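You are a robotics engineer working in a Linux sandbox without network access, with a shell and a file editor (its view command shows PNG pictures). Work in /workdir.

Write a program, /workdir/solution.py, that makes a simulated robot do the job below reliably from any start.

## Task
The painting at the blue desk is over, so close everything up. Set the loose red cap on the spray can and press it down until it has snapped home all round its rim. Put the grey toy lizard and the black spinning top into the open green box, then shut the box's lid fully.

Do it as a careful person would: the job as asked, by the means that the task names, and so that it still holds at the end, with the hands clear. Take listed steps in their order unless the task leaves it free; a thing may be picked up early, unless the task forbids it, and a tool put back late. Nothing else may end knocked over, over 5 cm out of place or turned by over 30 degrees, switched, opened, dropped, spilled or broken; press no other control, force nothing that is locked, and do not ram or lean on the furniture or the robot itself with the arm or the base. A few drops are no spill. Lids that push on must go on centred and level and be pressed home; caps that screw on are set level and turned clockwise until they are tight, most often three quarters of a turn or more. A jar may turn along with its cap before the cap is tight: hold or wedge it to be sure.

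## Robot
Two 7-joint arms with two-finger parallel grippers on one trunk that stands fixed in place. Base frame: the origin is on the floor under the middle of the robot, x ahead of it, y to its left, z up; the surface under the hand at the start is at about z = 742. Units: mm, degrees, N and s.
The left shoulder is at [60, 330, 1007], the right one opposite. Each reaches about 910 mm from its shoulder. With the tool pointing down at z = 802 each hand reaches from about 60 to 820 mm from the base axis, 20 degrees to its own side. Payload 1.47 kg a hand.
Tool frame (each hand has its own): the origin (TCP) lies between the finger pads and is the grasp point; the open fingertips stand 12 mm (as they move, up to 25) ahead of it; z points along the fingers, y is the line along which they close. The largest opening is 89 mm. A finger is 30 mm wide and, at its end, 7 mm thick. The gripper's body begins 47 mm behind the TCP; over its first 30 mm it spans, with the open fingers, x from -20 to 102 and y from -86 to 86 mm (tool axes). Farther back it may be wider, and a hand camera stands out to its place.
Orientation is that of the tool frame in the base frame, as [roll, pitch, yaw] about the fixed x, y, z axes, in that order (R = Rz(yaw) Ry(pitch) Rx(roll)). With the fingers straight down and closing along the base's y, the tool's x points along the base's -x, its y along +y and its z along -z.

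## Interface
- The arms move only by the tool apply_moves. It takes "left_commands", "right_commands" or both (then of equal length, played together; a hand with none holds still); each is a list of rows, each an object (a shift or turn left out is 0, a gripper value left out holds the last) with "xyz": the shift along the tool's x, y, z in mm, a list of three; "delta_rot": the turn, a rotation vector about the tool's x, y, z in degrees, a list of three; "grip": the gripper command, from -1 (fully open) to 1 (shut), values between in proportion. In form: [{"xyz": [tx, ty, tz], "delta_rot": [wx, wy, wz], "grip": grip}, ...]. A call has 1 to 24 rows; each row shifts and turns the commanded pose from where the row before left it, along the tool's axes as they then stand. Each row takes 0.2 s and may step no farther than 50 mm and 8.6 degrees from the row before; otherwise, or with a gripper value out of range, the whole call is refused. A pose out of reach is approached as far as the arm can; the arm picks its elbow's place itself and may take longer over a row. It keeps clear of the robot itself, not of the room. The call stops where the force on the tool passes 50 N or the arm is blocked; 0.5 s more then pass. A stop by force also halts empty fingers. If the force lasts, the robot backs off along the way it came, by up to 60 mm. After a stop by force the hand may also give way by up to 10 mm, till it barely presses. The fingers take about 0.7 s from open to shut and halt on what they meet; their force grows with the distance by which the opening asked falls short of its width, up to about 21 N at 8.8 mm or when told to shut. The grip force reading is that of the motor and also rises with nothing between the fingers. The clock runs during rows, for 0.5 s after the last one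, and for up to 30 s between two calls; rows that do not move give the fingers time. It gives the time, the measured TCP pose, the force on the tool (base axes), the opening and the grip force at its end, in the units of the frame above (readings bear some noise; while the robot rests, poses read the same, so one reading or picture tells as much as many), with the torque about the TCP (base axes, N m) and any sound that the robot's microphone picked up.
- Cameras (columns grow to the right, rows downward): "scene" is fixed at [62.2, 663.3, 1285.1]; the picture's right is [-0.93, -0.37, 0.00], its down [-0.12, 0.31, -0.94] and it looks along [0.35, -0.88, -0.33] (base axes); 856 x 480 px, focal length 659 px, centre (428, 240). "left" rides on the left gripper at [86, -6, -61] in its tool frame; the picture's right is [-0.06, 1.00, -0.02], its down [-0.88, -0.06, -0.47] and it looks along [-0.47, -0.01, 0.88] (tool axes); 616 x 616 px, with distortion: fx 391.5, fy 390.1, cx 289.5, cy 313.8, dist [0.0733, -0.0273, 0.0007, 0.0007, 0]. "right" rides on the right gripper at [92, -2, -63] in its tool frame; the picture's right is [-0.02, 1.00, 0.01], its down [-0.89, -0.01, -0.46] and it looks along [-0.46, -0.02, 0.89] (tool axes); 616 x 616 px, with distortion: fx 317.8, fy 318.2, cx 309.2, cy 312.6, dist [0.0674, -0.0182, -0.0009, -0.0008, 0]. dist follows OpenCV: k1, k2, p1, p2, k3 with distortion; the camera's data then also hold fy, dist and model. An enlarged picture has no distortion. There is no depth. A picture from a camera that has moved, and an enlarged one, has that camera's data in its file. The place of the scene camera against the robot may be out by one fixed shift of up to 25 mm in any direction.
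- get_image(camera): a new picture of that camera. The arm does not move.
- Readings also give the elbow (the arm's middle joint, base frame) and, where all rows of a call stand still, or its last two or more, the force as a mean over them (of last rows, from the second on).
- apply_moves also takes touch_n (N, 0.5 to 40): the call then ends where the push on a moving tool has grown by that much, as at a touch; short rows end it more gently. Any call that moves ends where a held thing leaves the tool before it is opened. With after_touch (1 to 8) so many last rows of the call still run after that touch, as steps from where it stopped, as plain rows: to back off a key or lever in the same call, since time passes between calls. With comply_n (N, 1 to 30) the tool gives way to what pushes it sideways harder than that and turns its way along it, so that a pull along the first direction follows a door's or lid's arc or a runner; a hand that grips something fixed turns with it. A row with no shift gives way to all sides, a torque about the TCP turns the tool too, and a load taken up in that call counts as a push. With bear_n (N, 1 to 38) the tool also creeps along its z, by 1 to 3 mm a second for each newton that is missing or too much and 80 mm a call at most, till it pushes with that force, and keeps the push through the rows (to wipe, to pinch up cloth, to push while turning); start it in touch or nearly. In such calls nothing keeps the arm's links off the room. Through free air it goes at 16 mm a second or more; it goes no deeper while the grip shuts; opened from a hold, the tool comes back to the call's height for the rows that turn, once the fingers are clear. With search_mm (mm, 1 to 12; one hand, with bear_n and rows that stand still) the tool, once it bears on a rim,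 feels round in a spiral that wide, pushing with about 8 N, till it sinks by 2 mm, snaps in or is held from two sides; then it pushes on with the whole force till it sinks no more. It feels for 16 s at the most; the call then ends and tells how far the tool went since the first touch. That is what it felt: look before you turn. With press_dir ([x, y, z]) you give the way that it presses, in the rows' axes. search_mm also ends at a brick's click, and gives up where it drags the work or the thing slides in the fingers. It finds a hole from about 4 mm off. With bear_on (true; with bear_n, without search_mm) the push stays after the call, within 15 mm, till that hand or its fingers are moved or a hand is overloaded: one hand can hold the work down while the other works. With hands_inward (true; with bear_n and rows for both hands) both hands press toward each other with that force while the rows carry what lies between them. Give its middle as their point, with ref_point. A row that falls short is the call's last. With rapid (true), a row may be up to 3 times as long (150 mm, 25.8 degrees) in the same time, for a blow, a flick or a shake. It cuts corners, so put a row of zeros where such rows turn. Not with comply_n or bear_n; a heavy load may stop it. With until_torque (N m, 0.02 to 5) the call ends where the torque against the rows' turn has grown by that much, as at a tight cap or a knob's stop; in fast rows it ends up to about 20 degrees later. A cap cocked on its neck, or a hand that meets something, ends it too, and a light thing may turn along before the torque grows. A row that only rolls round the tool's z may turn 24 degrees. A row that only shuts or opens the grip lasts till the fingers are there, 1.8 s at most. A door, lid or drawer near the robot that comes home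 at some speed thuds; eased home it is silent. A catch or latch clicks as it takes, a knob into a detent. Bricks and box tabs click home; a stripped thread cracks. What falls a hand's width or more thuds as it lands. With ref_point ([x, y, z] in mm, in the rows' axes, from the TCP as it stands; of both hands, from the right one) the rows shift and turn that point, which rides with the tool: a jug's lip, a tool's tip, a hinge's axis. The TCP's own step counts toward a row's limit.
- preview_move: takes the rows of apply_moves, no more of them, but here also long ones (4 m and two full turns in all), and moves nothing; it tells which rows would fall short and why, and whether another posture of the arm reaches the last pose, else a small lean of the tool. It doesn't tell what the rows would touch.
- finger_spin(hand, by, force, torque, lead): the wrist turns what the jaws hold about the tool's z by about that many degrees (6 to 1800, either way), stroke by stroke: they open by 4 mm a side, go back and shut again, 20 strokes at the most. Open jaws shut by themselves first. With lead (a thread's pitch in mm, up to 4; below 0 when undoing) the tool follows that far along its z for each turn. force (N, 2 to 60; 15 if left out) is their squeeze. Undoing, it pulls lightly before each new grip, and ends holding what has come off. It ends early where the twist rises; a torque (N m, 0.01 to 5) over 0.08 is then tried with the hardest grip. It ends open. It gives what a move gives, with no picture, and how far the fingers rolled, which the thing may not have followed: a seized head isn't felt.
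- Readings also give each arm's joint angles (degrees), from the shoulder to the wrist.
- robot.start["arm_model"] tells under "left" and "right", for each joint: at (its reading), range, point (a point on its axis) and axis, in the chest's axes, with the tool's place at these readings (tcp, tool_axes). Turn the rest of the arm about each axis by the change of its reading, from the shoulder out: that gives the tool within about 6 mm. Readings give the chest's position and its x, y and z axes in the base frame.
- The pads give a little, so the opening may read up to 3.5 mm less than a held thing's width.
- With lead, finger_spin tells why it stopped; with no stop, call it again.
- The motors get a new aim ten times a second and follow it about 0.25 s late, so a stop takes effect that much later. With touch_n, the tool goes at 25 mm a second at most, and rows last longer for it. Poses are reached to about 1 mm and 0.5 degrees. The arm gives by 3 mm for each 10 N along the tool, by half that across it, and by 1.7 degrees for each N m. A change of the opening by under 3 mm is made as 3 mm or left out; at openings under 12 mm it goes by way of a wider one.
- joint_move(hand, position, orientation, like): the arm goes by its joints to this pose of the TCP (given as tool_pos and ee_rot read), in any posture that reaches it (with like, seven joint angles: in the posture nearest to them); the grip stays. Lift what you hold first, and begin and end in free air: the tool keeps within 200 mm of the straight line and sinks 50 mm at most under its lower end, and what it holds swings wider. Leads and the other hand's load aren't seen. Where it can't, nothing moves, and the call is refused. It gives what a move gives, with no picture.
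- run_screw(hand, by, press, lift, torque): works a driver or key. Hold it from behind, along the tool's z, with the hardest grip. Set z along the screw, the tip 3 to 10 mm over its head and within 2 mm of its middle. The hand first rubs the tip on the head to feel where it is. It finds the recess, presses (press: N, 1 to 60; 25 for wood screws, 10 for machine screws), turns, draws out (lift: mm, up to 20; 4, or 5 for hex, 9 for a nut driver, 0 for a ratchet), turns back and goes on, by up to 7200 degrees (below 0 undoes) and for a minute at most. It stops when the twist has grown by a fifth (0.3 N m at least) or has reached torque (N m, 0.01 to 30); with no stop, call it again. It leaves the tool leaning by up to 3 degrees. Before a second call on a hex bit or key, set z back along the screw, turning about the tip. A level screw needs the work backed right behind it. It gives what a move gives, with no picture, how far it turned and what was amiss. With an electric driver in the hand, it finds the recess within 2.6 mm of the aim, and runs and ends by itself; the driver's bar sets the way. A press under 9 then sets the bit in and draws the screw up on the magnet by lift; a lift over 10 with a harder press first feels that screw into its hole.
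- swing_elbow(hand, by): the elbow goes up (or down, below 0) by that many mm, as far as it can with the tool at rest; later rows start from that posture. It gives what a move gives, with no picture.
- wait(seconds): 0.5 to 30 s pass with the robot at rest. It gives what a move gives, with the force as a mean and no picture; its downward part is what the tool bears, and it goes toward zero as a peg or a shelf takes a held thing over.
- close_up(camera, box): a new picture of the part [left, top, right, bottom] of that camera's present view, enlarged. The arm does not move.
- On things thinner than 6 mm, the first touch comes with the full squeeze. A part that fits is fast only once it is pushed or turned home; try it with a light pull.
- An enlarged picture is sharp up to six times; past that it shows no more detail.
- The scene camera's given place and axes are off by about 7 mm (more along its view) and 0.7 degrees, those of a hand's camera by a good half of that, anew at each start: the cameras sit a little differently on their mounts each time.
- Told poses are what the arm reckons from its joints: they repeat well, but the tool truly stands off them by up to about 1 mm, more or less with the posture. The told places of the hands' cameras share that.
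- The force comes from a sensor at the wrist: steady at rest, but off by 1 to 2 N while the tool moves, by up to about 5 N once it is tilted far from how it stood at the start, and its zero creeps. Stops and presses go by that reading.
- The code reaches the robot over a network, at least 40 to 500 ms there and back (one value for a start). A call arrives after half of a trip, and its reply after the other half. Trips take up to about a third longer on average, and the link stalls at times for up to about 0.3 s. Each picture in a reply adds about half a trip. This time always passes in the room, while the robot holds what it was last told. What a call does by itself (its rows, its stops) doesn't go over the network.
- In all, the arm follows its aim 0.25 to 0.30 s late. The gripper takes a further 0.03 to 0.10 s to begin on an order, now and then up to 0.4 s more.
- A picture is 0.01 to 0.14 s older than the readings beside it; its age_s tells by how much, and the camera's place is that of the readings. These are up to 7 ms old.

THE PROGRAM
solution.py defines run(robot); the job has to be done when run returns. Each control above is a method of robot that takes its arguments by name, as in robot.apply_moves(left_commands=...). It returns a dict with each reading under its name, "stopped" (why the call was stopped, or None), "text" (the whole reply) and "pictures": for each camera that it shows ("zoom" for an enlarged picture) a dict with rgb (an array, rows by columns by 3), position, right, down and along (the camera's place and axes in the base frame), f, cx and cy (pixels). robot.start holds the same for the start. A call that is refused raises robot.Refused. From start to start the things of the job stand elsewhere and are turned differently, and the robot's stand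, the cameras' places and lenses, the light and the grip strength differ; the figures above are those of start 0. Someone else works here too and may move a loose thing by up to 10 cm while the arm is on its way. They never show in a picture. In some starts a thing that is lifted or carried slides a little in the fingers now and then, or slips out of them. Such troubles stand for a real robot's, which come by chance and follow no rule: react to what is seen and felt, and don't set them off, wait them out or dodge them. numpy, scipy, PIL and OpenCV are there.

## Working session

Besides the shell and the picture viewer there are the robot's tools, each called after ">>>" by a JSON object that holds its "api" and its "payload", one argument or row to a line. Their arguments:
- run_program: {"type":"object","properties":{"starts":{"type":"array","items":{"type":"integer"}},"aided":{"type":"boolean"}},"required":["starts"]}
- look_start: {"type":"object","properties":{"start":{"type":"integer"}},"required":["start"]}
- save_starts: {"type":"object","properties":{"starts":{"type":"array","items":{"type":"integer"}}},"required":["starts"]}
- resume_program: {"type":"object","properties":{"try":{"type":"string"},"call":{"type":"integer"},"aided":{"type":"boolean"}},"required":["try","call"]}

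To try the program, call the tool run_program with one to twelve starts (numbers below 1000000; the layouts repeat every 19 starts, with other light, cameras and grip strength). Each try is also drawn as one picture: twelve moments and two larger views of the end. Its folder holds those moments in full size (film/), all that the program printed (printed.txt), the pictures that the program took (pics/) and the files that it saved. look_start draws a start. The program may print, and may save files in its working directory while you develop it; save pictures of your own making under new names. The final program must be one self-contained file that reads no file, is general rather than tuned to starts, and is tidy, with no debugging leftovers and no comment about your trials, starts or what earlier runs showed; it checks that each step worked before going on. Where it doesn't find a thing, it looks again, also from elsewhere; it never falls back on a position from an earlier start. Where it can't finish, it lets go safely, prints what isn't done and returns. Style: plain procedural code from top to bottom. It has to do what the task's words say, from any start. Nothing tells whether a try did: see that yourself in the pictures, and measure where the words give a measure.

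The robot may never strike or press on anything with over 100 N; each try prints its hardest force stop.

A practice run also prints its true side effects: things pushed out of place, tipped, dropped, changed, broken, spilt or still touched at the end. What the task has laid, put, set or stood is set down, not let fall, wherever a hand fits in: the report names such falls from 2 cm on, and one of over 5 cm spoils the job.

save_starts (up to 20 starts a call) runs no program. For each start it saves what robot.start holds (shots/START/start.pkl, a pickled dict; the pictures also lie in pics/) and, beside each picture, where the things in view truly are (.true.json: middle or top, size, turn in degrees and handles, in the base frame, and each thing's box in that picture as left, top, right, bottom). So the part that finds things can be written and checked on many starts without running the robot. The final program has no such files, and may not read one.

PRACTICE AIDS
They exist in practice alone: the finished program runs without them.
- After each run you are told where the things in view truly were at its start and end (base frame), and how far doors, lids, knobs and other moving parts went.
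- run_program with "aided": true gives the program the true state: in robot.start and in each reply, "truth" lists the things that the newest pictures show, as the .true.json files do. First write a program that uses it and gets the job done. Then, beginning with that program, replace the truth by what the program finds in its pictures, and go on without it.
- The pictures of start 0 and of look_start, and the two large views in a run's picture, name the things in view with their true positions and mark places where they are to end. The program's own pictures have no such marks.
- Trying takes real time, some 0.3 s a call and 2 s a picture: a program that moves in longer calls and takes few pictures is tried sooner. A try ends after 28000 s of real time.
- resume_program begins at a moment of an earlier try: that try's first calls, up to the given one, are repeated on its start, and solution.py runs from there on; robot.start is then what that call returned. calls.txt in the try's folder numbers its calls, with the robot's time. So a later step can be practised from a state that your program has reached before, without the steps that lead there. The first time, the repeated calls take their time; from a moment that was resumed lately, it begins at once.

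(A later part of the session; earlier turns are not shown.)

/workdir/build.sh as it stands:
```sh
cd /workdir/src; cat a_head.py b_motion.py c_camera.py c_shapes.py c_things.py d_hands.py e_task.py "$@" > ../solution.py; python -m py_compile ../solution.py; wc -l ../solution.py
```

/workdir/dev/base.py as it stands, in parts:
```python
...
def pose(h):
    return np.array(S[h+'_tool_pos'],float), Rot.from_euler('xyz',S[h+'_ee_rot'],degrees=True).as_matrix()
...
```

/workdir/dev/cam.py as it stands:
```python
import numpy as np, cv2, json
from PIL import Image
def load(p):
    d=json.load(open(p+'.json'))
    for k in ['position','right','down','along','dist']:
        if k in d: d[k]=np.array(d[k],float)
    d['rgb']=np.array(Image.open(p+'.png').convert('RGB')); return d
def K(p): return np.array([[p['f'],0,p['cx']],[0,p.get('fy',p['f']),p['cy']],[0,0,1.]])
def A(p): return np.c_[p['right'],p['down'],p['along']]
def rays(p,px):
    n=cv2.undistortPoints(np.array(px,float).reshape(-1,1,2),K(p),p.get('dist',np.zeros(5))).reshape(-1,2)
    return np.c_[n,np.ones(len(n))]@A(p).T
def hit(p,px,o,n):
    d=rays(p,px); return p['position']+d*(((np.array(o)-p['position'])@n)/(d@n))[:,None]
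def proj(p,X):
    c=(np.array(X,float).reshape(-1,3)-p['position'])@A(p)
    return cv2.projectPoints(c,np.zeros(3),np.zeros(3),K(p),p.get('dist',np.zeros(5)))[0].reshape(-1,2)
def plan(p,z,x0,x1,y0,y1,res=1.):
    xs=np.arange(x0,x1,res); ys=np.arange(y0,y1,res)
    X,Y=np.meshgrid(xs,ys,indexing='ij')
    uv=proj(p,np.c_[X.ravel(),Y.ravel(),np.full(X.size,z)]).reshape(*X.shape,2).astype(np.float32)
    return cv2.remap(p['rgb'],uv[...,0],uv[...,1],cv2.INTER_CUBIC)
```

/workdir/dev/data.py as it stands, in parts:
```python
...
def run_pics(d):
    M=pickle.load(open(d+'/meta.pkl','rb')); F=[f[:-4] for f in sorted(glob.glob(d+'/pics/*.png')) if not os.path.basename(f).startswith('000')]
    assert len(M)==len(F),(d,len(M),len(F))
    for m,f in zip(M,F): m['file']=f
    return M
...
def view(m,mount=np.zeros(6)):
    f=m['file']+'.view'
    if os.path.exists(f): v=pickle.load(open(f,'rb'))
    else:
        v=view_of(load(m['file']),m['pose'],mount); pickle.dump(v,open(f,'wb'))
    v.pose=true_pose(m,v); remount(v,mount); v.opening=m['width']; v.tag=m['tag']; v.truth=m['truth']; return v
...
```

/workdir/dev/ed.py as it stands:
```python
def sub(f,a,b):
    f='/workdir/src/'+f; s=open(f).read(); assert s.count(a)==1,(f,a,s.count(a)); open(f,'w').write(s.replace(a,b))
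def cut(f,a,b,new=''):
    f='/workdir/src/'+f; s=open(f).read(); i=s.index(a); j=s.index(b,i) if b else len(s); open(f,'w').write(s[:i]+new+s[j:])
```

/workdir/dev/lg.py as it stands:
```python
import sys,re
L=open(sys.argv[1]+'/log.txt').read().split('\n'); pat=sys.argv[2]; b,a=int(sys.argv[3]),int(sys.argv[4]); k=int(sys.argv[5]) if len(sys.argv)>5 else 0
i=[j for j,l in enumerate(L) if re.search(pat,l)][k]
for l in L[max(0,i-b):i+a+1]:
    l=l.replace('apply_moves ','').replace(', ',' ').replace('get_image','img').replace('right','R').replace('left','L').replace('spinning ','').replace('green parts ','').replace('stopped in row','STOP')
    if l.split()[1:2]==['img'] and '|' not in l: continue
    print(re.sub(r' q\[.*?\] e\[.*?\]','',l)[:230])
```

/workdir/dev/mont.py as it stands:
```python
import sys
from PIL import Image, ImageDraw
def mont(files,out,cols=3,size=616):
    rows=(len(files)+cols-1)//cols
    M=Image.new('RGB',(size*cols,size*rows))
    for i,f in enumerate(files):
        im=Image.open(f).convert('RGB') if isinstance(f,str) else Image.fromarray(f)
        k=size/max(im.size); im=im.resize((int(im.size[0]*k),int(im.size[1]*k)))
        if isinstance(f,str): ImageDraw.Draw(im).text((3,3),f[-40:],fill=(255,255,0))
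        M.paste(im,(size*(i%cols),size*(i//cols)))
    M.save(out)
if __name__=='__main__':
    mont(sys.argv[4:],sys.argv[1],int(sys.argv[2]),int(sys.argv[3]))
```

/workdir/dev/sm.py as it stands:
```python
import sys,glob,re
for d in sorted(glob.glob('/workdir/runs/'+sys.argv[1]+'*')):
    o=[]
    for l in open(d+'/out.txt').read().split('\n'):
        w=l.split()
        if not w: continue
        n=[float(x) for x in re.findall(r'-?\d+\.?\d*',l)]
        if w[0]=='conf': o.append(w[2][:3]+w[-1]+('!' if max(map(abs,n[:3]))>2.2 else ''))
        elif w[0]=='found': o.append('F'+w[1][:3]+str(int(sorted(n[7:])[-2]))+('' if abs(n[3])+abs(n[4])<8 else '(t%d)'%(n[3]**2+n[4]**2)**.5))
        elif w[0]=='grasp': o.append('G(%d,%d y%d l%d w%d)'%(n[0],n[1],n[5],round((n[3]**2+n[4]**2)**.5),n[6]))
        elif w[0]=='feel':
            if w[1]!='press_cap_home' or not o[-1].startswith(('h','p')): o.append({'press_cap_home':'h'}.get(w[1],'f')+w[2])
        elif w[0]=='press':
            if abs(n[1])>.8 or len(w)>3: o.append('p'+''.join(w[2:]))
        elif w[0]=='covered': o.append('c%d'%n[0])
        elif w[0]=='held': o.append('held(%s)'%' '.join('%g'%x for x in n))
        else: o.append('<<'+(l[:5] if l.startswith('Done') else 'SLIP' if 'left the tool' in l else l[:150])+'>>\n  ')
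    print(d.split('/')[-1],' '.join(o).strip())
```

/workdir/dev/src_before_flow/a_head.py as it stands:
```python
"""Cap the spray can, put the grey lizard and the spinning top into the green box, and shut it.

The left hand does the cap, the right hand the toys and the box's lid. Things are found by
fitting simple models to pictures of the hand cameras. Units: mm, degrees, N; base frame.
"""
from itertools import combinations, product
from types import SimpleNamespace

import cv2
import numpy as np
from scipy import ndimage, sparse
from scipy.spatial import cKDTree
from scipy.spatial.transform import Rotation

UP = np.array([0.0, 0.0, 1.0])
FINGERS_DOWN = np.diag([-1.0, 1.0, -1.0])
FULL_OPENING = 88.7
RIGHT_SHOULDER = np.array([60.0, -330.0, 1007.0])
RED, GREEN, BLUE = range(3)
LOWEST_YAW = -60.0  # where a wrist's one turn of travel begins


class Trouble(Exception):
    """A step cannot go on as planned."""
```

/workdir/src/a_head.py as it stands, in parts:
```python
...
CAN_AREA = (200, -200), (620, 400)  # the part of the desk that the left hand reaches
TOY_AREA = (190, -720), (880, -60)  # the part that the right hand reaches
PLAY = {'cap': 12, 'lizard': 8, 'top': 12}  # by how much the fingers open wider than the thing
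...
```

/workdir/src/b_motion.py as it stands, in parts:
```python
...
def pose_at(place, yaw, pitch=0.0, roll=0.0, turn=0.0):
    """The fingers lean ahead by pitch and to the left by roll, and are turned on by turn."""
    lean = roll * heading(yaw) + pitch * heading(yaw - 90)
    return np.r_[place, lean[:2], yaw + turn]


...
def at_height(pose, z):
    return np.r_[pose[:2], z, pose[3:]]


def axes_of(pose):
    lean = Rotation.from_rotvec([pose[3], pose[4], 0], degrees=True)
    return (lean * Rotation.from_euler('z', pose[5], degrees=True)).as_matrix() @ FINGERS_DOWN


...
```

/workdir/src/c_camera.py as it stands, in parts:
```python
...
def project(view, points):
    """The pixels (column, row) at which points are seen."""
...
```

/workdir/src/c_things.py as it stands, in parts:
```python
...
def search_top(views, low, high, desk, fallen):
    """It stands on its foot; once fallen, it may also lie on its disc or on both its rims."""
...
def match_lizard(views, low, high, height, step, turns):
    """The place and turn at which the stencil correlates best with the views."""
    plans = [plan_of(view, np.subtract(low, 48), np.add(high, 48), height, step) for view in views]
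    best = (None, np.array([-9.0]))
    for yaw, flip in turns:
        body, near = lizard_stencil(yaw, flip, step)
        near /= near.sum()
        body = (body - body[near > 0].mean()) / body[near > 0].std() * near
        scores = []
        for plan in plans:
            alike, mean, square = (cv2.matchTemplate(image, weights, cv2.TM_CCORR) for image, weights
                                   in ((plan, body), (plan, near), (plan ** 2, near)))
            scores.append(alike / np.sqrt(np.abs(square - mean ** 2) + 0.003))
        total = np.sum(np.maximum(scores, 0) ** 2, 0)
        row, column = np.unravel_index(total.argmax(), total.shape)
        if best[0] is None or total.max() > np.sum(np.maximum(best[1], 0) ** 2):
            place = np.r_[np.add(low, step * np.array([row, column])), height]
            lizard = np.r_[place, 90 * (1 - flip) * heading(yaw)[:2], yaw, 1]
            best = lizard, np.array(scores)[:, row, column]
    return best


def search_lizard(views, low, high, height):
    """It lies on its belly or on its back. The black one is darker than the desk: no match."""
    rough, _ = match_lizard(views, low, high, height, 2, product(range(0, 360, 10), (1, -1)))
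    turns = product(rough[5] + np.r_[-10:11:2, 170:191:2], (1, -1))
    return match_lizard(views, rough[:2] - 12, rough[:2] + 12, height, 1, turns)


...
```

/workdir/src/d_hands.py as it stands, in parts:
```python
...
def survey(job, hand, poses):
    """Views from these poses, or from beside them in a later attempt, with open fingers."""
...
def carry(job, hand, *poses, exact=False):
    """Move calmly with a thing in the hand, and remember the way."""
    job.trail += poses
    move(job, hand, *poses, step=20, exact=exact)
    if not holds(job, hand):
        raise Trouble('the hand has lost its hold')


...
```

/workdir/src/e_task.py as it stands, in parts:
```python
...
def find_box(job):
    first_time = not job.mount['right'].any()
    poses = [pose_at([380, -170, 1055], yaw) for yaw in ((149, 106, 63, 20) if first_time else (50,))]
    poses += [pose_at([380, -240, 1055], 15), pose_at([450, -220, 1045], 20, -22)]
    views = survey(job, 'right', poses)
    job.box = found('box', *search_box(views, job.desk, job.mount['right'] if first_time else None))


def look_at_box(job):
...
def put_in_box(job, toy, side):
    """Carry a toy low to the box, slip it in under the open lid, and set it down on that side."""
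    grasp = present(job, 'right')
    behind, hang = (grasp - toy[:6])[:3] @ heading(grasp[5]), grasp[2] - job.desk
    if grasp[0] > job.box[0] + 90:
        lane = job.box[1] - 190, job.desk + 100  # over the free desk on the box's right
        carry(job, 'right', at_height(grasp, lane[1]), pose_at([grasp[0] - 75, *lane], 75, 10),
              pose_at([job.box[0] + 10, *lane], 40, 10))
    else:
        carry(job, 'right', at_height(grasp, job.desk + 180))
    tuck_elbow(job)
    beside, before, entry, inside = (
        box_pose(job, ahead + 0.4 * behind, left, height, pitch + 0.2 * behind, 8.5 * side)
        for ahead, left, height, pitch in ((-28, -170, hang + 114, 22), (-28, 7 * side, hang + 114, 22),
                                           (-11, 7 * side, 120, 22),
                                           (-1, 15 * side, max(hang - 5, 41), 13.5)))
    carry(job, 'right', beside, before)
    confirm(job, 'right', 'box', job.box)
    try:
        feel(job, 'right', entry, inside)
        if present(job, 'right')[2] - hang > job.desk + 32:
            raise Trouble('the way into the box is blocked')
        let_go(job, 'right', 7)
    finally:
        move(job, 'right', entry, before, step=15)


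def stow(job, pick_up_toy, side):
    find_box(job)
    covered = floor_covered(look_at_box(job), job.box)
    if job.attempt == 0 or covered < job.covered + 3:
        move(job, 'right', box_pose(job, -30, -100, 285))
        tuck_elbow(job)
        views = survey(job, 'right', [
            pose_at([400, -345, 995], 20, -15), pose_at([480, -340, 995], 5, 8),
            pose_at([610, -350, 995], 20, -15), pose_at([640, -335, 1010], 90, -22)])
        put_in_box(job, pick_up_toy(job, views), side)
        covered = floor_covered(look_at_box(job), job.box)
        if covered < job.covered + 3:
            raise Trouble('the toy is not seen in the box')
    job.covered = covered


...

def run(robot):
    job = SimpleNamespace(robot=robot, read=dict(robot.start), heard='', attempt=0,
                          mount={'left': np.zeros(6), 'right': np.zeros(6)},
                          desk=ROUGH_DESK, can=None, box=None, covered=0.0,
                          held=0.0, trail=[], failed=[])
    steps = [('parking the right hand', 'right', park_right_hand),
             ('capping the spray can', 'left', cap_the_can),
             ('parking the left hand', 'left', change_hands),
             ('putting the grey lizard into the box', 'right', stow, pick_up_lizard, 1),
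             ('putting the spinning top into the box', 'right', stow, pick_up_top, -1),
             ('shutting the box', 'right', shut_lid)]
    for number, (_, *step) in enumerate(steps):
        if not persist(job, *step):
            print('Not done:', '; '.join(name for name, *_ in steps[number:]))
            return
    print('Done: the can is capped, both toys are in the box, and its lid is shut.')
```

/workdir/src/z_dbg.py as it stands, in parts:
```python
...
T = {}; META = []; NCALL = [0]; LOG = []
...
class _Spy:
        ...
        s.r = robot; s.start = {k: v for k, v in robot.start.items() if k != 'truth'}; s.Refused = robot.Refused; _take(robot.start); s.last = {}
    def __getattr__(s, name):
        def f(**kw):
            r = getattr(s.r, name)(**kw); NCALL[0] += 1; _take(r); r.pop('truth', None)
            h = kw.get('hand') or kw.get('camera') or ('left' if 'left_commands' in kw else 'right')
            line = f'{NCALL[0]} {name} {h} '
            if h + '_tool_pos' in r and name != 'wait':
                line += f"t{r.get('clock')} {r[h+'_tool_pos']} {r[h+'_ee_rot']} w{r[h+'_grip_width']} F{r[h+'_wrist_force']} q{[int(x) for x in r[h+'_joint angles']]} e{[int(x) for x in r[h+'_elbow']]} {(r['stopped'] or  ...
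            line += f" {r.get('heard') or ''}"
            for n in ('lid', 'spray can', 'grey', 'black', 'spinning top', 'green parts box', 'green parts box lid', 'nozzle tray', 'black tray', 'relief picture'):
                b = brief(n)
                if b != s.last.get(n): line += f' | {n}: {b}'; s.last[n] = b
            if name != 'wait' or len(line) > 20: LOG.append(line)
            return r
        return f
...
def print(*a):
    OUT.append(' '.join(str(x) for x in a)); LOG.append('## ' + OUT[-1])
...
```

```bash
cd /workdir/dev; python sm.py 018;  python lg.py ../runs/018_start9 'left the tool' 4 1; python lg.py ../runs/018_start15 'left the tool' 3 1
```

```text
018_start15 Fcap100 Fcan83 G(371,201 y120 l10 w64) cap91 cap96 cap79 can43! held(-0.5 0.3 -0.5 0.3 0.1 93) f9.9 p-3.3snap cap77! h8.7 cap93! Fbox85 box84 c0 Fliz87 G(616,-424 y92 l0 w40) liz91 liz3 <<stow: the lizard is not where it should be>>
   Fbox84 box84 c0 Fliz84 G(617,-515 y94 l0 w40) liz82 liz73 f4.3 liz63 box73 f2.6 box85 c7 Fbox87 box82 c7 Ftop81 G(633,-303 y75 l10 w50) top85! top73 top65 box74 f6.2 box82 c30 Fbox85 f20.4 p-4.0click box86 <<Done:>>
018_start17 Fcap100 Fcan81 G(402,185 y-15 l10 w67) cap100 cap100 cap96 can44! held(1.1 -1 -1.1 -0.1 0.4 98) f9.9 p-1.0snap cap90 h9.1 cap90 Fbox78 box75 c0 Fliz87 G(635,-378 y110 l0 w40) liz76 liz72 f3.4 liz7 <<stow: the lizard is not where it should be>>
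   Fbox80 box80 c0 Fliz90 G(646,-433 y108 l0 w40) liz73 liz75 f11.0 <<stow: the fingers do not get round the lizard>>
   Fbox75 box80 c0 Fliz89 G(654,-453 y108 l0 w40) liz71 liz68 f3.4 liz63 box55 box78 c8 Fbox76 box80 c8 Ftop70 G(641,-241 y75 l10 w50) top80! top75 top50 box70 f8.0 box74 c29 Fbox75 f19.8 p-5.9click box76 <<Done:>>
018_start18 Fcap100 Fcan87 G(405,87 y15 l0 w62) cap100 cap100 cap100 can46 held(0.7 -1.1 -0.7 -0.4 0.3 91) f9.9 p-8.5snap cap95 h9.0 cap90 Fbox78 box77 c0 Fliz88 G(652,-453 y94 l0 w40) liz79 liz76 f3.8 liz60 box75 box77 c8 Fbox85 box74 c8 Ftop81 G(658,-322 y75 l10 w50) top86! top71 top61 box75 f10.1 box75 c28 Fbox84 f20.3 p-4.6click box81 <<Done:>>
018_start9 Fcap100 Fcan87 G(419,136 y15 l10 w61) cap100 cap100 cap98 can45 held(1.2 0 -1.2 -0.2 -0.3 93) f10.4 p-2.4snap cap95 h9.0 cap95 Fbox81 box84 c0 Fliz86 G(667,-371 y100 l0 w40) liz79! liz62 f6.1 liz2! <<stow: the lizard is not where it should be>>
   Fbox90 box81 c0 Fliz84 G(718,-359 y100 l0 w40) liz82! liz63! f5.1 liz50 <<SLIP>>
   Fbox85 box85 c0 Fliz53 G(768,-515 y62 l3 w15) liz10 <<stow: the lizard is not where it should be>>
   Fbox91 box83 c0 Fliz47 G(771,-515 y64 l4 w15) liz8 <<stow: the lizard is not where it should be>>
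   Fbox90 box87 c0 Fliz56 G(652,-307 y88 l0 w40) liz17! <<stow: the lizard is not where it should be>>
   Fbox86 box86 c0 Fliz55 G(770,-515 y64 l4 w15) liz13 <<stow: the lizard is not where it should be>>
   Fbox84 box85 c0 Fliz54 G(770,-515 y64 l4 w15) liz13 <<stow: the lizard is not where it should be>>
   Fbox89 box87 c0 Fliz56 G(652,-307 y88 l0 w40) liz26! <<stow: the lizard is not where it should be>>
   Fbox91 box82 c0 Fliz47 G(771,-515 y64 l4 w15) liz8 <<stow: the lizard is not where it should be>>
   Fbox81 box85 c0 Fliz53 G(768,-515 y62 l3 w15) liz10 <<stow: the lizard is not where it should be>>
   <<Not done: putting the grey lizard into the box; putting the spinning top into the box; shutting the box>>
238 R t351.4 [719.7 -359.7 769.1] [179.7 0.1 -80.0] w40.0 F[-0.8 0.0 2.3]   | grey: 722 -374 751 t0 y-80
239 R t356.7 [373.3 -304.5 845.9] [180.0 10.3 -139.7] w40.0 F[0.2 -0.6 0.2]   | grey: 365 -312 825 t10 y-140
240 swing_elbow R t357.8 [373.0 -304.7 845.6] [180.0 10.2 -139.6] w40.0 F[0.3 -0.5 0.2]   | grey: 365 -312 825 t10 y-139
241 R t360.5 [341.4 -258.7 882.5] [-175.6 25.6 -152.0] w29.1 F[0.3 -0.9 1.2] STOP 5 (R hand): the held   | grey: 351 -255 750 t0 y-104
## stow: STOP 5 (R hand): the held thing L the tool; the commanded pose is now the measured one
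242 R t362.8 [341.5 -258.8 1036.4] [-175.8 25.6 -152.0] w29.1 F[0.4 -1.4 1.3]  Traceback (most recent call last):
  File "/workdir/dev/lg.py", line 3, in <module>
    i=[j for j,l in enumerate(L) if re.search(pat,l)][k]
      ~~~~~~~~~~~~~~~~~~~~~~~~~~~~~~~~~~~~~~~~~~~~~~~^^^
IndexError: list index out of range
```

```bash
cd /workdir/dev; export OMP_NUM_THREADS=1; python - <<'E'
from data import *
M=run_pics('../runs/018_start9'); S=[m for m in M if m['tag']=='stow' and m['call']>242][:4]
ims=[]
for m in S:
    v=view(m,m['mount']); im=np.uint8((v.rgb/255.)**.7*255); p=project(v,np.array([351,-255,750.])); print(p,m['pose'])
    cv2.circle(im,tuple(int(x) for x in p),45,(255,0,0),1); ims.append(cv2.resize(im,(380,380),interpolation=cv2.INTER_AREA))
cv2.imwrite('../v/a.png',np.hstack(ims)[...,::-1])
E
```

```text
[401.7 166. ] [ 426.8 -345.   994.9   -5.2   14.4   11.1]
[ 371.4 -287.7] [ 506.8 -339.8  995.3    0.6   -8.1   -4.1]
[ 494.2 -216.7] [ 636.4 -350.   994.9   -4.9   13.8   10.8]
[656.7 289.4] [ 666.3 -335.  1010.3  -22.1    0.1   81.1]
```

View /workdir/v/a.png

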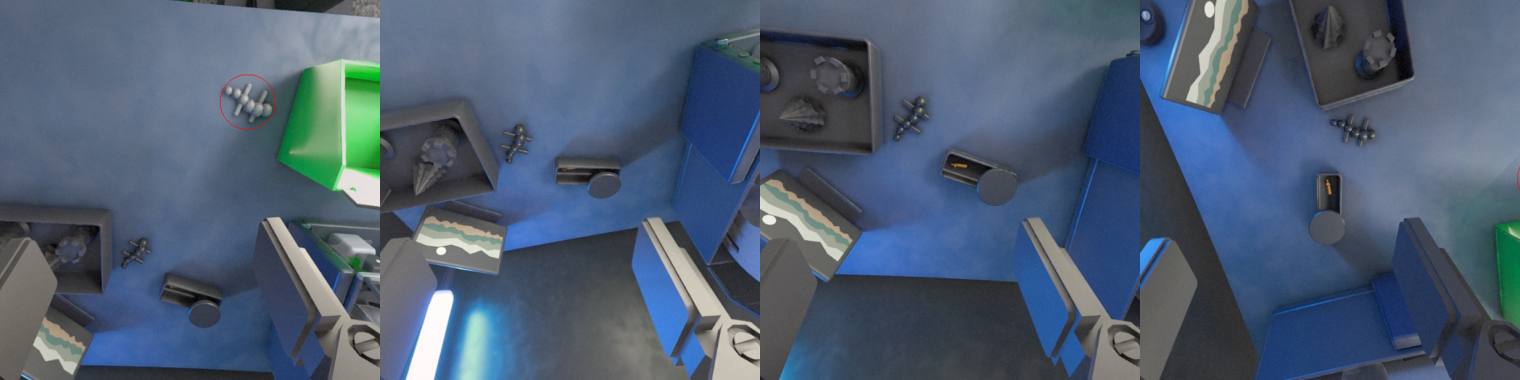

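```bash
cd /workdir/dev; export OMP_NUM_THREADS=1; cat > cover.py <<'E'
from data import *
M=run_pics('../runs/018_start9')
def fake(hand,pose):
    m=[m for m in M if m['hand']==hand][8]; v=view(m,m['mount'])
    R0=axes_of(v.pose); R=axes_of(pose)@R0.T
    return SimpleNamespace(place=pose[:3]+R@(v.place-v.pose[:3]),axes=R@v.axes,lens=v.lens,dist=v.dist,pose=pose)
def sees(v,P):
    tips = [(15, 0, 16), (-15, -41, 12), (-15, 41, 12), (0, 0, -35)]
    (_, high), (left, _), (right, _), (_, low) = project(v, v.pose[:3] + tips @ axes_of(v.pose).T)
    ok=True
    for o in [(25,0,0),(-25,0,0),(0,25,0),(0,-25,0)]:
        u,w=np.moveaxis(project(v,P+o),-1,0)
        ok=ok&(u>0)&(u<616)&(w>0)&(w<low)&((w<high)|((u>left)&(u<right)))
    return ok&(np.linalg.norm(P-v.place,axis=-1)<520)
def show(hand,poses,xs,ys):
    P=np.array([[[x,y,745.] for y in ys] for x in xs]); n=sum(sees(fake(hand,p),P).astype(int) for p in poses)
    print('   y',ys[0],'..',ys[-1])
    for x,r in zip(xs,n): print(x,''.join(map(str,r)))
if __name__=='__main__':
    far=[pose_at([400, -345, 995], 20, -15), pose_at([480, -340, 995], 5, 8),pose_at([610, -350, 995], 20, -15), pose_at([640, -335, 1010], 90, -22)]
    box=[pose_at([380, -170, 1055], 50),pose_at([380, -240, 1055], 15), pose_at([450, -220, 1045], 20, -22)]
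    xs=range(870,200,-60); ys=range(100,-721,-20)
    show('right',far,xs,ys); show('right',box,xs,ys)
    show('right',far+[pose_at([330,-170,1040],35,-20),pose_at([330,-280,1020],75,-20),pose_at([330,-345,995],40,-20)],xs,ys)
    show('left',[pose_at([385, 160, 1075], 0), pose_at([455, 140, 1065], 10, -22)]+[pose_at([385, 90, 1075], yaw) for yaw in (10, 57, 104, 151)],range(570,200,-50),range(400,-201,-20))
E
python cover.py
```

```text
   y 100 .. -720
870 000000000000011111111111110000000000000000
810 000000000000001111223333333111000000000000
750 000000011111112333333333333222110000000000
690 000000122222233334444444443333331100000000
630 000001222223344444444444443333331000000000
570 000000123333333444444444444333320000000000
510 000000000122222233344444444444300000000000
450 000000000001222333344333333222210000000000
390 000000011111111111122222222222210000000000
330 000000000111111111111111111111110000000000
270 000000000001111111111111110000000000000000
210 000000000000011100000000000000000000000000
   y 100 .. -720
870 000000000000000000000000000000000000000000
810 000000000000000000000000000000000000000000
750 000000000000000000000000000000000000000000
690 000000011111111111111000000000000000000000
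630 000000012233333333222111110000000000000000
570 000111222333333333322221111100000000000000
510 011222222233333333333222222000000000000000
450 122233333333333333333322222100000000000000
390 333333333333333333332222221100000000000000
330 123333333333333332222221111100000000000000
270 111233333322221111111100000000000000000000
210 111112222222000000000000000000000000000000
   y 100 .. -720
870 000000000000011111111111110000000000000000
810 000000000000001111223333333111000000000000
750 000000011111112333333333333222110000000000
690 000000122222233334444444443333331100000000
630 000001222223455555554444443333331000000000
570 000001234455555655555544444333320000000000
510 011111222455554454466666544444300000000000
450 000112222223555666677665555444210000000000
390 000012233333334444455555444444320000000000
330 000111222333333334444444443332221000000000
270 011111111112344444444444443211111000000000
210 111111111222234433333322222110000000000000
   y 400 .. -200
570 0011124555666555555433311111000
520 1113455666666666655554443311000
470 2234666666666666666664444411000
420 3446666666666666666666555210000
370 3456666666666666666666643321110
320 2356666666666666666666533311110
270 1234666666666666666644332211110
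220 1112224444444444443333332211100
```

```bash
cd /workdir/dev; export OMP_NUM_THREADS=1; python - <<'E'
from ed import *
sub('a_head.py','(880, -60)','(880, 40)')
sub('e_task.py',"if first_time else None))\n","if first_time else None))\n    return views[-3:]\n")
sub('e_task.py',"def stow(job, pick_up_toy, side):\n    find_box(job)","def stow(job, pick_up_toy, side):\n    views = find_box(job)")
sub('e_task.py',"""        views = survey(job, 'right', [
            pose_at([400, -345, 995], 20, -15), pose_at([480, -340, 995], 5, 8),
            pose_at([610, -350, 995], 20, -15), pose_at([640, -335, 1010], 90, -22)])""","""        views += survey(job, 'right', [
            pose_at([340, -335, 1000], 45, -20), pose_at([400, -345, 995], 15, -15),
            pose_at([480, -340, 995], 5, 8), pose_at([610, -350, 995], 20, -15),
            pose_at([640, -335, 1010], 90, -22)])""")
sub('c_things.py',"    best = (None, np.array([-9.0]))\n","    best = (-1, None, None)\n")
sub('c_things.py',"np.maximum(scores, 0) ** 2, 0)","np.maximum(scores, 0) ** 6, 0)")
sub('c_things.py',"if best[0] is None or total.max() > np.sum(np.maximum(best[1], 0) ** 2):","if total.max() > best[0]:")
sub('c_things.py',"best = lizard, np.array(scores)[:, row, column]\n    return best\n","best = total.max(), lizard, np.array(scores)[:, row, column]\n    return best[1:]\n")
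E
cat > t_toys.py <<'E'
from data import *
for d in sorted(glob.glob('../runs/'+sys.argv[1])):
    M=run_pics(d); n=0
    for i,m in enumerate(M):
        if m['tag']=='stow' and M[i-1]['tag']!='stow':
            j=i
            while j<len(M) and M[j]['tag']=='stow': j+=1
            n+=1
            if n>4: break
            V=[view(x,M[j-1]['mount']) for x in M[i-4:i-1]+M[i:j]]; desk=m['desk']; T=M[j-1]['truth']
            t0=time.time(); l,q=search_lizard(V,*TOY_AREA,desk+4); t1=time.time(); t,r=search_top(V,*TOY_AREA,desk,len(sys.argv)>2); t2=time.time()
            print(d[8:],np.int32(l[:2]-T['grey']['centre'][:2]),np.int32(q*100),int(t1-t0),'|',np.int32(t[:5]-np.r_[T['spinning top']['centre'],0,0]),T['spinning top']['tilt'],np.int32(r*100),int(t2-t1))
E
python t_toys.py '018_start[9]' & python t_toys.py '018_start1[78]'; wait
```

```text
018_start9 [-4  1] [61 84 32 85 89 84 72] 3 | [ 0  0 16  0  0] 0 [72 72 88 84 67 79 77] 3
018_start9 [-4  1] [ 0 43 -5 49 79 90 84] 3 | [ 0  0 15  0  0] 0 [ 0 70 54 70 56 76 75] 3
018_start9 [-2  1] [56 68 65 53  0  0  0] 3 | [ 0  0 16  0  0] 0 [74 75 78 82 64 87 79] 3
018_start9 [-2  1] [62 71 67 53  0  0 59] 3 | [ 0  0 16  0  0] 0 [34 77 86 82 74 79 79] 3
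018_start17 [-2  1] [84 85 50 84 87 89 82] 3 | [ 0 -1 16  0  0] 0 [53 67 67 53 56 64 79] 3
018_start17 [-2  1] [ 0 55  6  9 52 92 90] 3 | [ 0  0 16  0  0] 0 [27 58 43 62 60 66 75] 3
018_start17 [-2  1] [ 0 73 54 71 79 92 87] 3 | [ 0  0 15  0  0] 0 [54 67 64 55 55 70 71] 3
018_start17 [143  47] [23  9 31 33 66  5 -2] 3 | [ 0  0 16  0  0] 0 [49 51 71 75 53 72 75] 3
018_start18 [-3  2] [72 86 87  6 88 92 86] 3 | [ 0  1 16  0  0] 0 [60 56 26 72 60 85 68] 3
018_start18 [-1  3] [75 76 60 53 29 -8  7] 3 | [ 0  1 17  0  0] 0 [41 56 28 74 56 91 83] 3
```

```bash
cd /workdir/dev; for d in ../runs/01[0-5]*; do if grep -q "the held" $d/log.txt 2>/dev/null; then echo $d; python lg.py $d 'the held' 1 0 | cut -c1-190; fi; done 2>&1 | head -60
```

```text
../runs/013_start0
74 img R  | top: 667 -260 852 t1 y-53
75 R t120.2 [433.8 -315.6 896.1] [-175.5 7.5 -133.2] w39.1 F[0.1 -0.1 0.2] STOP 10 (R hand): the held  | top: 492 -308 760 t72 y-81
../runs/014_start3
91 img R  | grey: 690 -371 860 t0 y-81
92 R t136.0 [317.4 -316.7 898.1] [-173.2 8.0 -143.3] w29.3 F[0.0 -0.2 0.0] STOP 15 (R hand): the held thud | grey: 192 -294 722 t105 y-129
../runs/015_start1
137 R t235.9 [468.6 -385.5 843.6] [-173.0 7.4 -131.7] w38.4 F[-0.5 0.4 -0.4] STOP 16 (R hand): the held  | top: 548 -442 773 t160 y-8
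../runs/015_start4
## cap width 60.8 62.0
26 L t32.6 [391.2 81.5 977.6] [-179.8 0.0 -179.9] w50.4 F[0.1 0.0 -0.1] STOP 11 (L hand): the held  thud | lid: 392 82 775 t0 y-124
../runs/015_start6
## cap width 70.3 71.0
28 L t37.5 [420.5 164.0 986.8] [-179.9 9.9 -179.7] w60.0 F[-0.4 0.1 -0.3] STOP 12 (L hand): the held  thud | lid: 414 168 778 t0 y-136
```

```bash
cd /workdir/dev; export OMP_NUM_THREADS=1; python - <<'E'
from ed import *
sub('e_task.py',"""        lane = job.box[1] - 190, job.desk + 100  # over the free desk on the box's right
        carry(job, 'right', at_height(grasp, lane[1]), pose_at([grasp[0] - 75, *lane], 75, 10),
              pose_at([job.box[0] + 10, *lane], 40, 10))
""","""        lane = job.box[1] - 190  # over the free desk on the box's right
        carry(job, 'right', at_height(grasp, job.desk + 100),
              pose_at([grasp[0] - 75, lane, job.desk + 100], 75, 10),
              pose_at([job.box[0] + 20, lane, grasp[2] + 35], 40, 10))
""")
sub('z_dbg.py',"            r = getattr(s.r, name)(**kw); NCALL[0] += 1;","            r = s.call(name, kw); NCALL[0] += 1;")
sub('z_dbg.py',"    def __getattr__(s, name):","""    def call(s, name, kw):
        f = _sys._getframe(); chain = {}
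        while f: chain[f.f_code.co_name] = f.f_locals; f = f.f_back
        if name == 'apply_moves' and 'carry' in chain:
            thing = 'cap' if 'left_commands' in kw else chain['stow']['pick_up_toy'].__name__[8:]
            key = chain['carry']['hand'] + '_commands'; rows = kw[key]; w = chain['carry']['job'].held
            if DROP.get(thing):
                k = DROP[thing][0]; DROP[thing][0] -= len(rows)
                if k < len(rows):
                    DROP[thing].pop(0); rows[k]['grip'] = 1 - 2 * (w + 7) / 88.7
                    s.r.apply_moves(**{key: rows[:k + 3]}); NCALL[0] += 1
                    r = s.r.apply_moves(**{key: [{}, {}, {}, {'grip': 1 - 2 * (w - 12) / 88.7}]}); r['stopped'] = 'forced: the held thing left the tool'
                    return r
        return getattr(s.r, name)(**kw)
    def __getattr__(s, name):""")
sub('z_dbg.py',"def run(robot):\n","""DROP = {}
FORCE = dict(cap=(8, 17), lizard=(2, 34), top=(1, 30))
def run(robot):
    rng = np.random.default_rng(int(robot.start['pictures']['left']['rgb'].sum()))
    DROP.update({k: [int(rng.integers(*v))] for k, v in FORCE.items()}); LOG.append(str(DROP))
""")
E
cd ..; bash build.sh z_dbg.py
```

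```text
1042 ../solution.py
```

>>> {"api": "run_program", "payload": {
  "starts": [19,20,21,22],
  "aided": true
}}

```text
start 19: the program ran to its end; ended at 1237 s after 640 calls; force stops 0; side effects: none; picture: runs/019_start19/film.png
truly, at the start (base frame, mm): spray can middle [459.0, 45.0, 828.0], turned 94.0 degrees; toy lizard middle [676.0, -422.0, 747.0], turned -73.0 degrees; green parts box inside top [395.0, -130.0, 745.0], turned -93.0 degrees; spinning top middle [667.0, -260.0, 768.0], turned -53.0 degrees; green parts box lid middle [446.0, -132.0, 917.0], turned to 112.0 degrees (shut 0.0, open 112.0); spool feeder lid middle [674.0, 38.0, 934.0], turned to -0.0 degrees (shut 0.0, open 72.0); green parts box middle [393.0, -129.0, 801.0], turned -93.0 degrees; lid middle [453.0, 137.0, 766.0], turned -96.0 degrees; gantry lead middle [521.0, 281.0, 821.0]; filament spool middle [686.0, 83.0, 864.0], turned -2.0 degrees; filament spool middle [681.0, -93.0, 864.0], turned -2.0 degrees; filament spool middle [688.0, 171.0, 864.0], turned 177.0 degrees; filament spool middle [684.0, -5.0, 864.0], turned -2.0 degrees; open printer preheat button middle [391.0, 310.0, 767.0], slid to -0.0 (shut 0.0, open 3.0)
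truly, at the end (base frame, mm): spray can middle [461.0, 44.0, 828.0], turned 94.0 degrees; green parts box inside top [395.0, -129.0, 745.0], turned -93.0 degrees; spinning top middle [388.0, -156.0, 773.0], turned 73.0 degrees; green parts box lid middle [395.0, -129.0, 846.0], turned to -0.0 degrees (shut 0.0, open 112.0); lid middle [461.0, 44.0, 908.0], turned -76.0 degrees; green parts box middle [393.0, -129.0, 801.0], turned -93.0 degrees; spool feeder dry button middle [524.0, -154.0, 776.0], slid to -0.0 (shut 0.0, open 3.0); open printer preheat button middle [391.0, 310.0, 767.0], slid to -0.0 (shut 0.0, open 3.0); open printer stop button middle [391.0, 338.0, 767.0], slid to -0.0 (shut 0.0, open 3.0); gantry lead middle [521.0, 281.0, 821.0]; open printer start button middle [392.0, 366.0, 767.0], slid to -0.0 (shut 0.0, open 3.0); open printer next file button middle [393.0, 394.0, 767.0], slid to -0.0 (shut 0.0, open 3.0); filament spool middle [681.0, -93.0, 864.0], turned -2.0 degrees; spool feeder lid middle [674.0, 38.0, 934.0], turned to -0.0 degrees (shut 0.0, open 72.0); filament spool middle [684.0, -5.0, 864.0], turned -2.0 degrees; open printer gantry middle [629.0, 517.0, 990.0], slid to -0.0 (shut -112.0, open 100.0)
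truly, parts that move: green parts box lid turns from 0 (shut) to 112 (open) degrees: 112 at the start, -0 to 112 on the way, -0 at the end; spool feeder lid turns from 0 (shut) to 72 (open) degrees: -0 at the start, -0 to -0 on the way, -0 at the end; open printer preheat button slides from 0 (shut) to 3 (open) mm: -0 at the start, -0 to -0 on the way, -0 at the end; open printer stop button slides from 0 (shut) to 3 (open) mm: -0 at the start, -0 to -0 on the way, -0 at the end; spool feeder dry button slides from 0 (shut) to 3 (open) mm: -0 at the start, -0 to -0 on the way, -0 at the end; open printer gantry slides from -112 (shut) to 100 (open) mm: -0 at the start, -0 to -0 on the way, -0 at the end; open printer power switch turns from 0 (shut) to 50 (open) degrees: 50 at the start, 50 to 50 on the way, 50 at the end; open printer start button slides from 0 (shut) to 3 (open) mm: -0 at the start, -0 to -0 on the way, -0 at the end

start 20: the program ran to its end; ended at 767 s after 416 calls; force stops 0; side effects: none; picture: runs/019_start20/film.png
truly, at the start (base frame, mm): spray can middle [358.0, -69.0, 825.0], turned -87.0 degrees; toy lizard middle [711.0, -522.0, 748.0], turned -86.0 degrees; green parts box inside top [433.0, -200.0, 746.0], turned -82.0 degrees; spinning top middle [704.0, -377.0, 769.0], turned 136.0 degrees; green parts box lid middle [482.0, -194.0, 914.0], turned to 112.0 degrees (shut 0.0, open 112.0); lid middle [463.0, 42.0, 766.0], turned -64.0 degrees; spool feeder lid middle [718.0, -64.0, 935.0], turned to -0.0 degrees (shut 0.0, open 72.0); gantry lead middle [568.0, 185.0, 822.0]; green parts box middle [430.0, -200.0, 800.0], turned -82.0 degrees; open printer preheat button middle [442.0, 215.0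, 768.0], slid to -0.0 (shut 0.0, open 3.0); filament spool middle [731.0, -20.0, 865.0], turned -3.0 degrees; open printer stop button middle [444.0, 243.0, 768.0], slid to -0.0 (shut 0.0, open 3.0); filament spool middle [736.0, 68.0, 865.0], turned 176.0 degrees; filament spool middle [726.0, -108.0, 865.0], turned -3.0 degrees
truly, at the end (base frame, mm): 
truly, parts that move: green parts box lid turns from 0 (shut) to 112 (open) degrees: 112 at the start, 112 to 112 on the way, 112 at the end; spool feeder lid turns from 0 (shut) to 72 (open) degrees: -0 at the start, -0 to -0 on the way, -0 at the end; open printer preheat button slides from 0 (shut) to 3 (open) mm: -0 at the start, -0 to -0 on the way, -0 at the end; open printer stop button slides from 0 (shut) to 3 (open) mm: -0 at the start, -0 to -0 on the way, -0 at the end; spool feeder dry button slides from 0 (shut) to 3 (open) mm: -0 at the start, -0 to -0 on the way, -0 at the end; open printer start button slides from 0 (shut) to 3 (open) mm: -0 at the start, -0 to -0 on the way, -0 at the end; open printer next file button slides from 0 (shut) to 3 (open) mm: -0 at the start, -0 to -0 on the way, -0 at the end; open printer power switch turns from 0 (shut) to 50 (open) degrees: 50 at the start, 50 to 50 on the way, 50 at the end

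start 21: the program ran to its end; ended at 316 s after 246 calls; force stops 0; side effects: none; picture: runs/019_start21/film.png
truly, at the start (base frame, mm): spray can middle [298.0, 222.0, 839.0], turned 134.0 degrees; toy lizard middle [653.0, -417.0, 757.0], turned -87.0 degrees; green parts box inside top [369.0, -122.0, 755.0], turned -98.0 degrees; spinning top middle [654.0, -272.0, 778.0], turned -153.0 degrees; green parts box lid middle [419.0, -129.0, 923.0], turned to 112.0 degrees (shut 0.0, open 112.0); spool feeder lid middle [642.0, 39.0, 944.0], turned to -0.0 degrees (shut 0.0, open 72.0); lid middle [375.0, 170.0, 777.0], turned -59.0 degrees; gantry lead middle [481.0, 287.0, 832.0]; filament spool middle [654.0, 84.0, 874.0], turned -2.0 degrees; filament spool middle [657.0, 172.0, 874.0], turned 177.0 degrees; filament spool middle [652.0, -4.0, 874.0], turned -2.0 degrees; green parts box middle [367.0, -122.0, 810.0], turned -98.0 degrees; open printer preheat button middle [359.0, 311.0, 777.0], slid to -0.0 (shut 0.0, open 3.0); filament spool middle [649.0, -92.0, 874.0], turned -2.0 degrees; open printer stop button middle [360.0, 339.0, 777.0], slid to -0.0 (shut 0.0, open 3.0); spool feeder middle [640.0, 31.0, 815.0], turned -92.0 degrees
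truly, at the end (base frame, mm): spray can middle [298.0, 222.0, 839.0], turned 134.0 degrees; toy lizard middle [653.0, -417.0, 757.0], turned -87.0 degrees; spinning top middle [654.0, -272.0, 778.0], turned -153.0 degrees; green parts box lid middle [419.0, -129.0, 923.0], turned to 112.0 degrees (shut 0.0, open 112.0); lid middle [315.0, 206.0, 921.0], turned -69.0 degrees; model tower middle [535.0, -468.0, 784.0], turned -110.0 degrees; gantry lead middle [481.0, 287.0, 832.0]; open printer preheat button middle [359.0, 311.0, 777.0], slid to -0.0 (shut 0.0, open 3.0); model tower middle [505.0, -556.0, 784.0], turned -30.0 degrees; open printer stop button middle [360.0, 339.0, 777.0], slid to -0.0 (shut 0.0, open 3.0); black tray middle [538.0, -519.0, 777.0], turned -110.0 degrees; toy lizard middle [570.0, -396.0, 757.0], turned -32.0 degrees; model tree middle [557.0, -526.0, 788.0], turned -70.0 degrees; open printer start button middle [360.0, 367.0, 777.0], slid to -0.0 (shut 0.0, open 3.0); green parts box middle [367.0, -122.0, 810.0], turned -98.0 degrees; open printer next file button middle [361.0, 395.0, 777.0], slid to -0.0 (shut 0.0, open 3.0)
truly, parts that move: green parts box lid turns from 0 (shut) to 112 (open) degrees: 112 at the start, 112 to 112 on the way, 112 at the end; spool feeder lid turns from 0 (shut) to 72 (open) degrees: -0 at the start, -0 to -0 on the way, -0 at the end; open printer preheat button slides from 0 (shut) to 3 (open) mm: -0 at the start, -0 to -0 on the way, -0 at the end; open printer stop button slides from 0 (shut) to 3 (open) mm: -0 at the start, -0 to -0 on the way, -0 at the end; spool feeder dry button slides from 0 (shut) to 3 (open) mm: -0 at the start, -0 to -0 on the way, -0 at the end; open printer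 power switch turns from 0 (shut) to 50 (open) degrees: 50 at the start, 50 to 50 on the way, 50 at the end; open printer start button slides from 0 (shut) to 3 (open) mm: -0 at the start, -0 to -0 on the way, -0 at the end; open printer next file button slides from 0 (shut) to 3 (open) mm: -0 at the start, -0 to -0 on the way, -0 at the end

start 22: the program ran to its end; ended at 690 s after 394 calls; force stops 0; side effects: none; picture: runs/019_start22/film.png
truly, at the start (base frame, mm): spray can middle [386.0, 51.0, 828.0], turned -16.0 degrees; toy lizard middle [690.0, -372.0, 746.0], turned -81.0 degrees; green parts box inside top [383.0, -106.0, 744.0], turned -94.0 degrees; spinning top middle [653.0, -213.0, 767.0], turned 104.0 degrees; green parts box lid middle [436.0, -110.0, 922.0], turned to 112.0 degrees (shut 0.0, open 112.0); spool feeder lid middle [643.0, 87.0, 933.0], turned to -0.0 degrees (shut 0.0, open 72.0); green parts box middle [380.0, -105.0, 802.0], turned -94.0 degrees; filament spool middle [652.0, 133.0, 863.0], turned 3.0 degrees; filament spool middle [657.0, 45.0, 863.0], turned 3.0 degrees
truly, at the end (base frame, mm): spray can middle [388.0, 50.0, 828.0], turned -17.0 degrees; toy lizard middle [690.0, -372.0, 746.0], turned -81.0 degrees; spinning top middle [653.0, -213.0, 767.0], turned 104.0 degrees; green parts box lid middle [436.0, -110.0, 922.0], turned to 112.0 degrees (shut 0.0, open 112.0); model tower middle [523.0, -432.0, 773.0], turned -80.0 degrees; lid middle [376.0, 133.0, 766.0], turned 139.0 degrees; spool feeder lid middle [643.0, 87.0, 933.0], turned to -0.0 degrees (shut 0.0, open 72.0); gantry lead middle [462.0, 321.0, 820.0]; model tower middle [542.0, -529.0, 773.0], turned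 0.0 degrees; black tray middle [553.0, -477.0, 766.0], turned -80.0 degrees; model tree middle [575.0, -473.0, 777.0], turned -40.0 degrees; filament spool middle [652.0, 133.0, 863.0], turned 3.0 degrees; filament spool middle [647.0, 220.0, 863.0], turned -178.0 degrees; filament spool middle [657.0, 45.0, 863.0], turned 3.0 degrees; green parts box middle [380.0, -105.0, 802.0], turned -94.0 degrees; toy lizard middle [609.0, -352.0, 746.0], turned -27.0 degrees
truly, parts that move: green parts box lid turns from 0 (shut) to 112 (open) degrees: 112 at the start, 112 to 112 on the way, 112 at the end; spool feeder lid turns from 0 (shut) to 72 (open) degrees: -0 at the start, -0 to -0 on the way, -0 at the end; open printer preheat button slides from 0 (shut) to 3 (open) mm: -0 at the start, -0 to -0 on the way, -0 at the end; open printer power switch turns from 0 (shut) to 50 (open) degrees: 50 at the start, 50 to 50 on the way, 50 at the end; open printer stop button slides from 0 (shut) to 3 (open) mm: -0 at the start, -0 to -0 on the way, -0 at the end; open printer start button slides from 0 (shut) to 3 (open) mm: -0 at the start, -0 to -0 on the way, -0 at the end; open printer next file button slides from 0 (shut) to 3 (open) mm: -0 at the start, -0 to -0 on the way, -0 at the end; open printer gantry slides from -112 (shut) to 100 (open) mm: -0 at the start, -0 to -0 on the way, -0 at the end
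```

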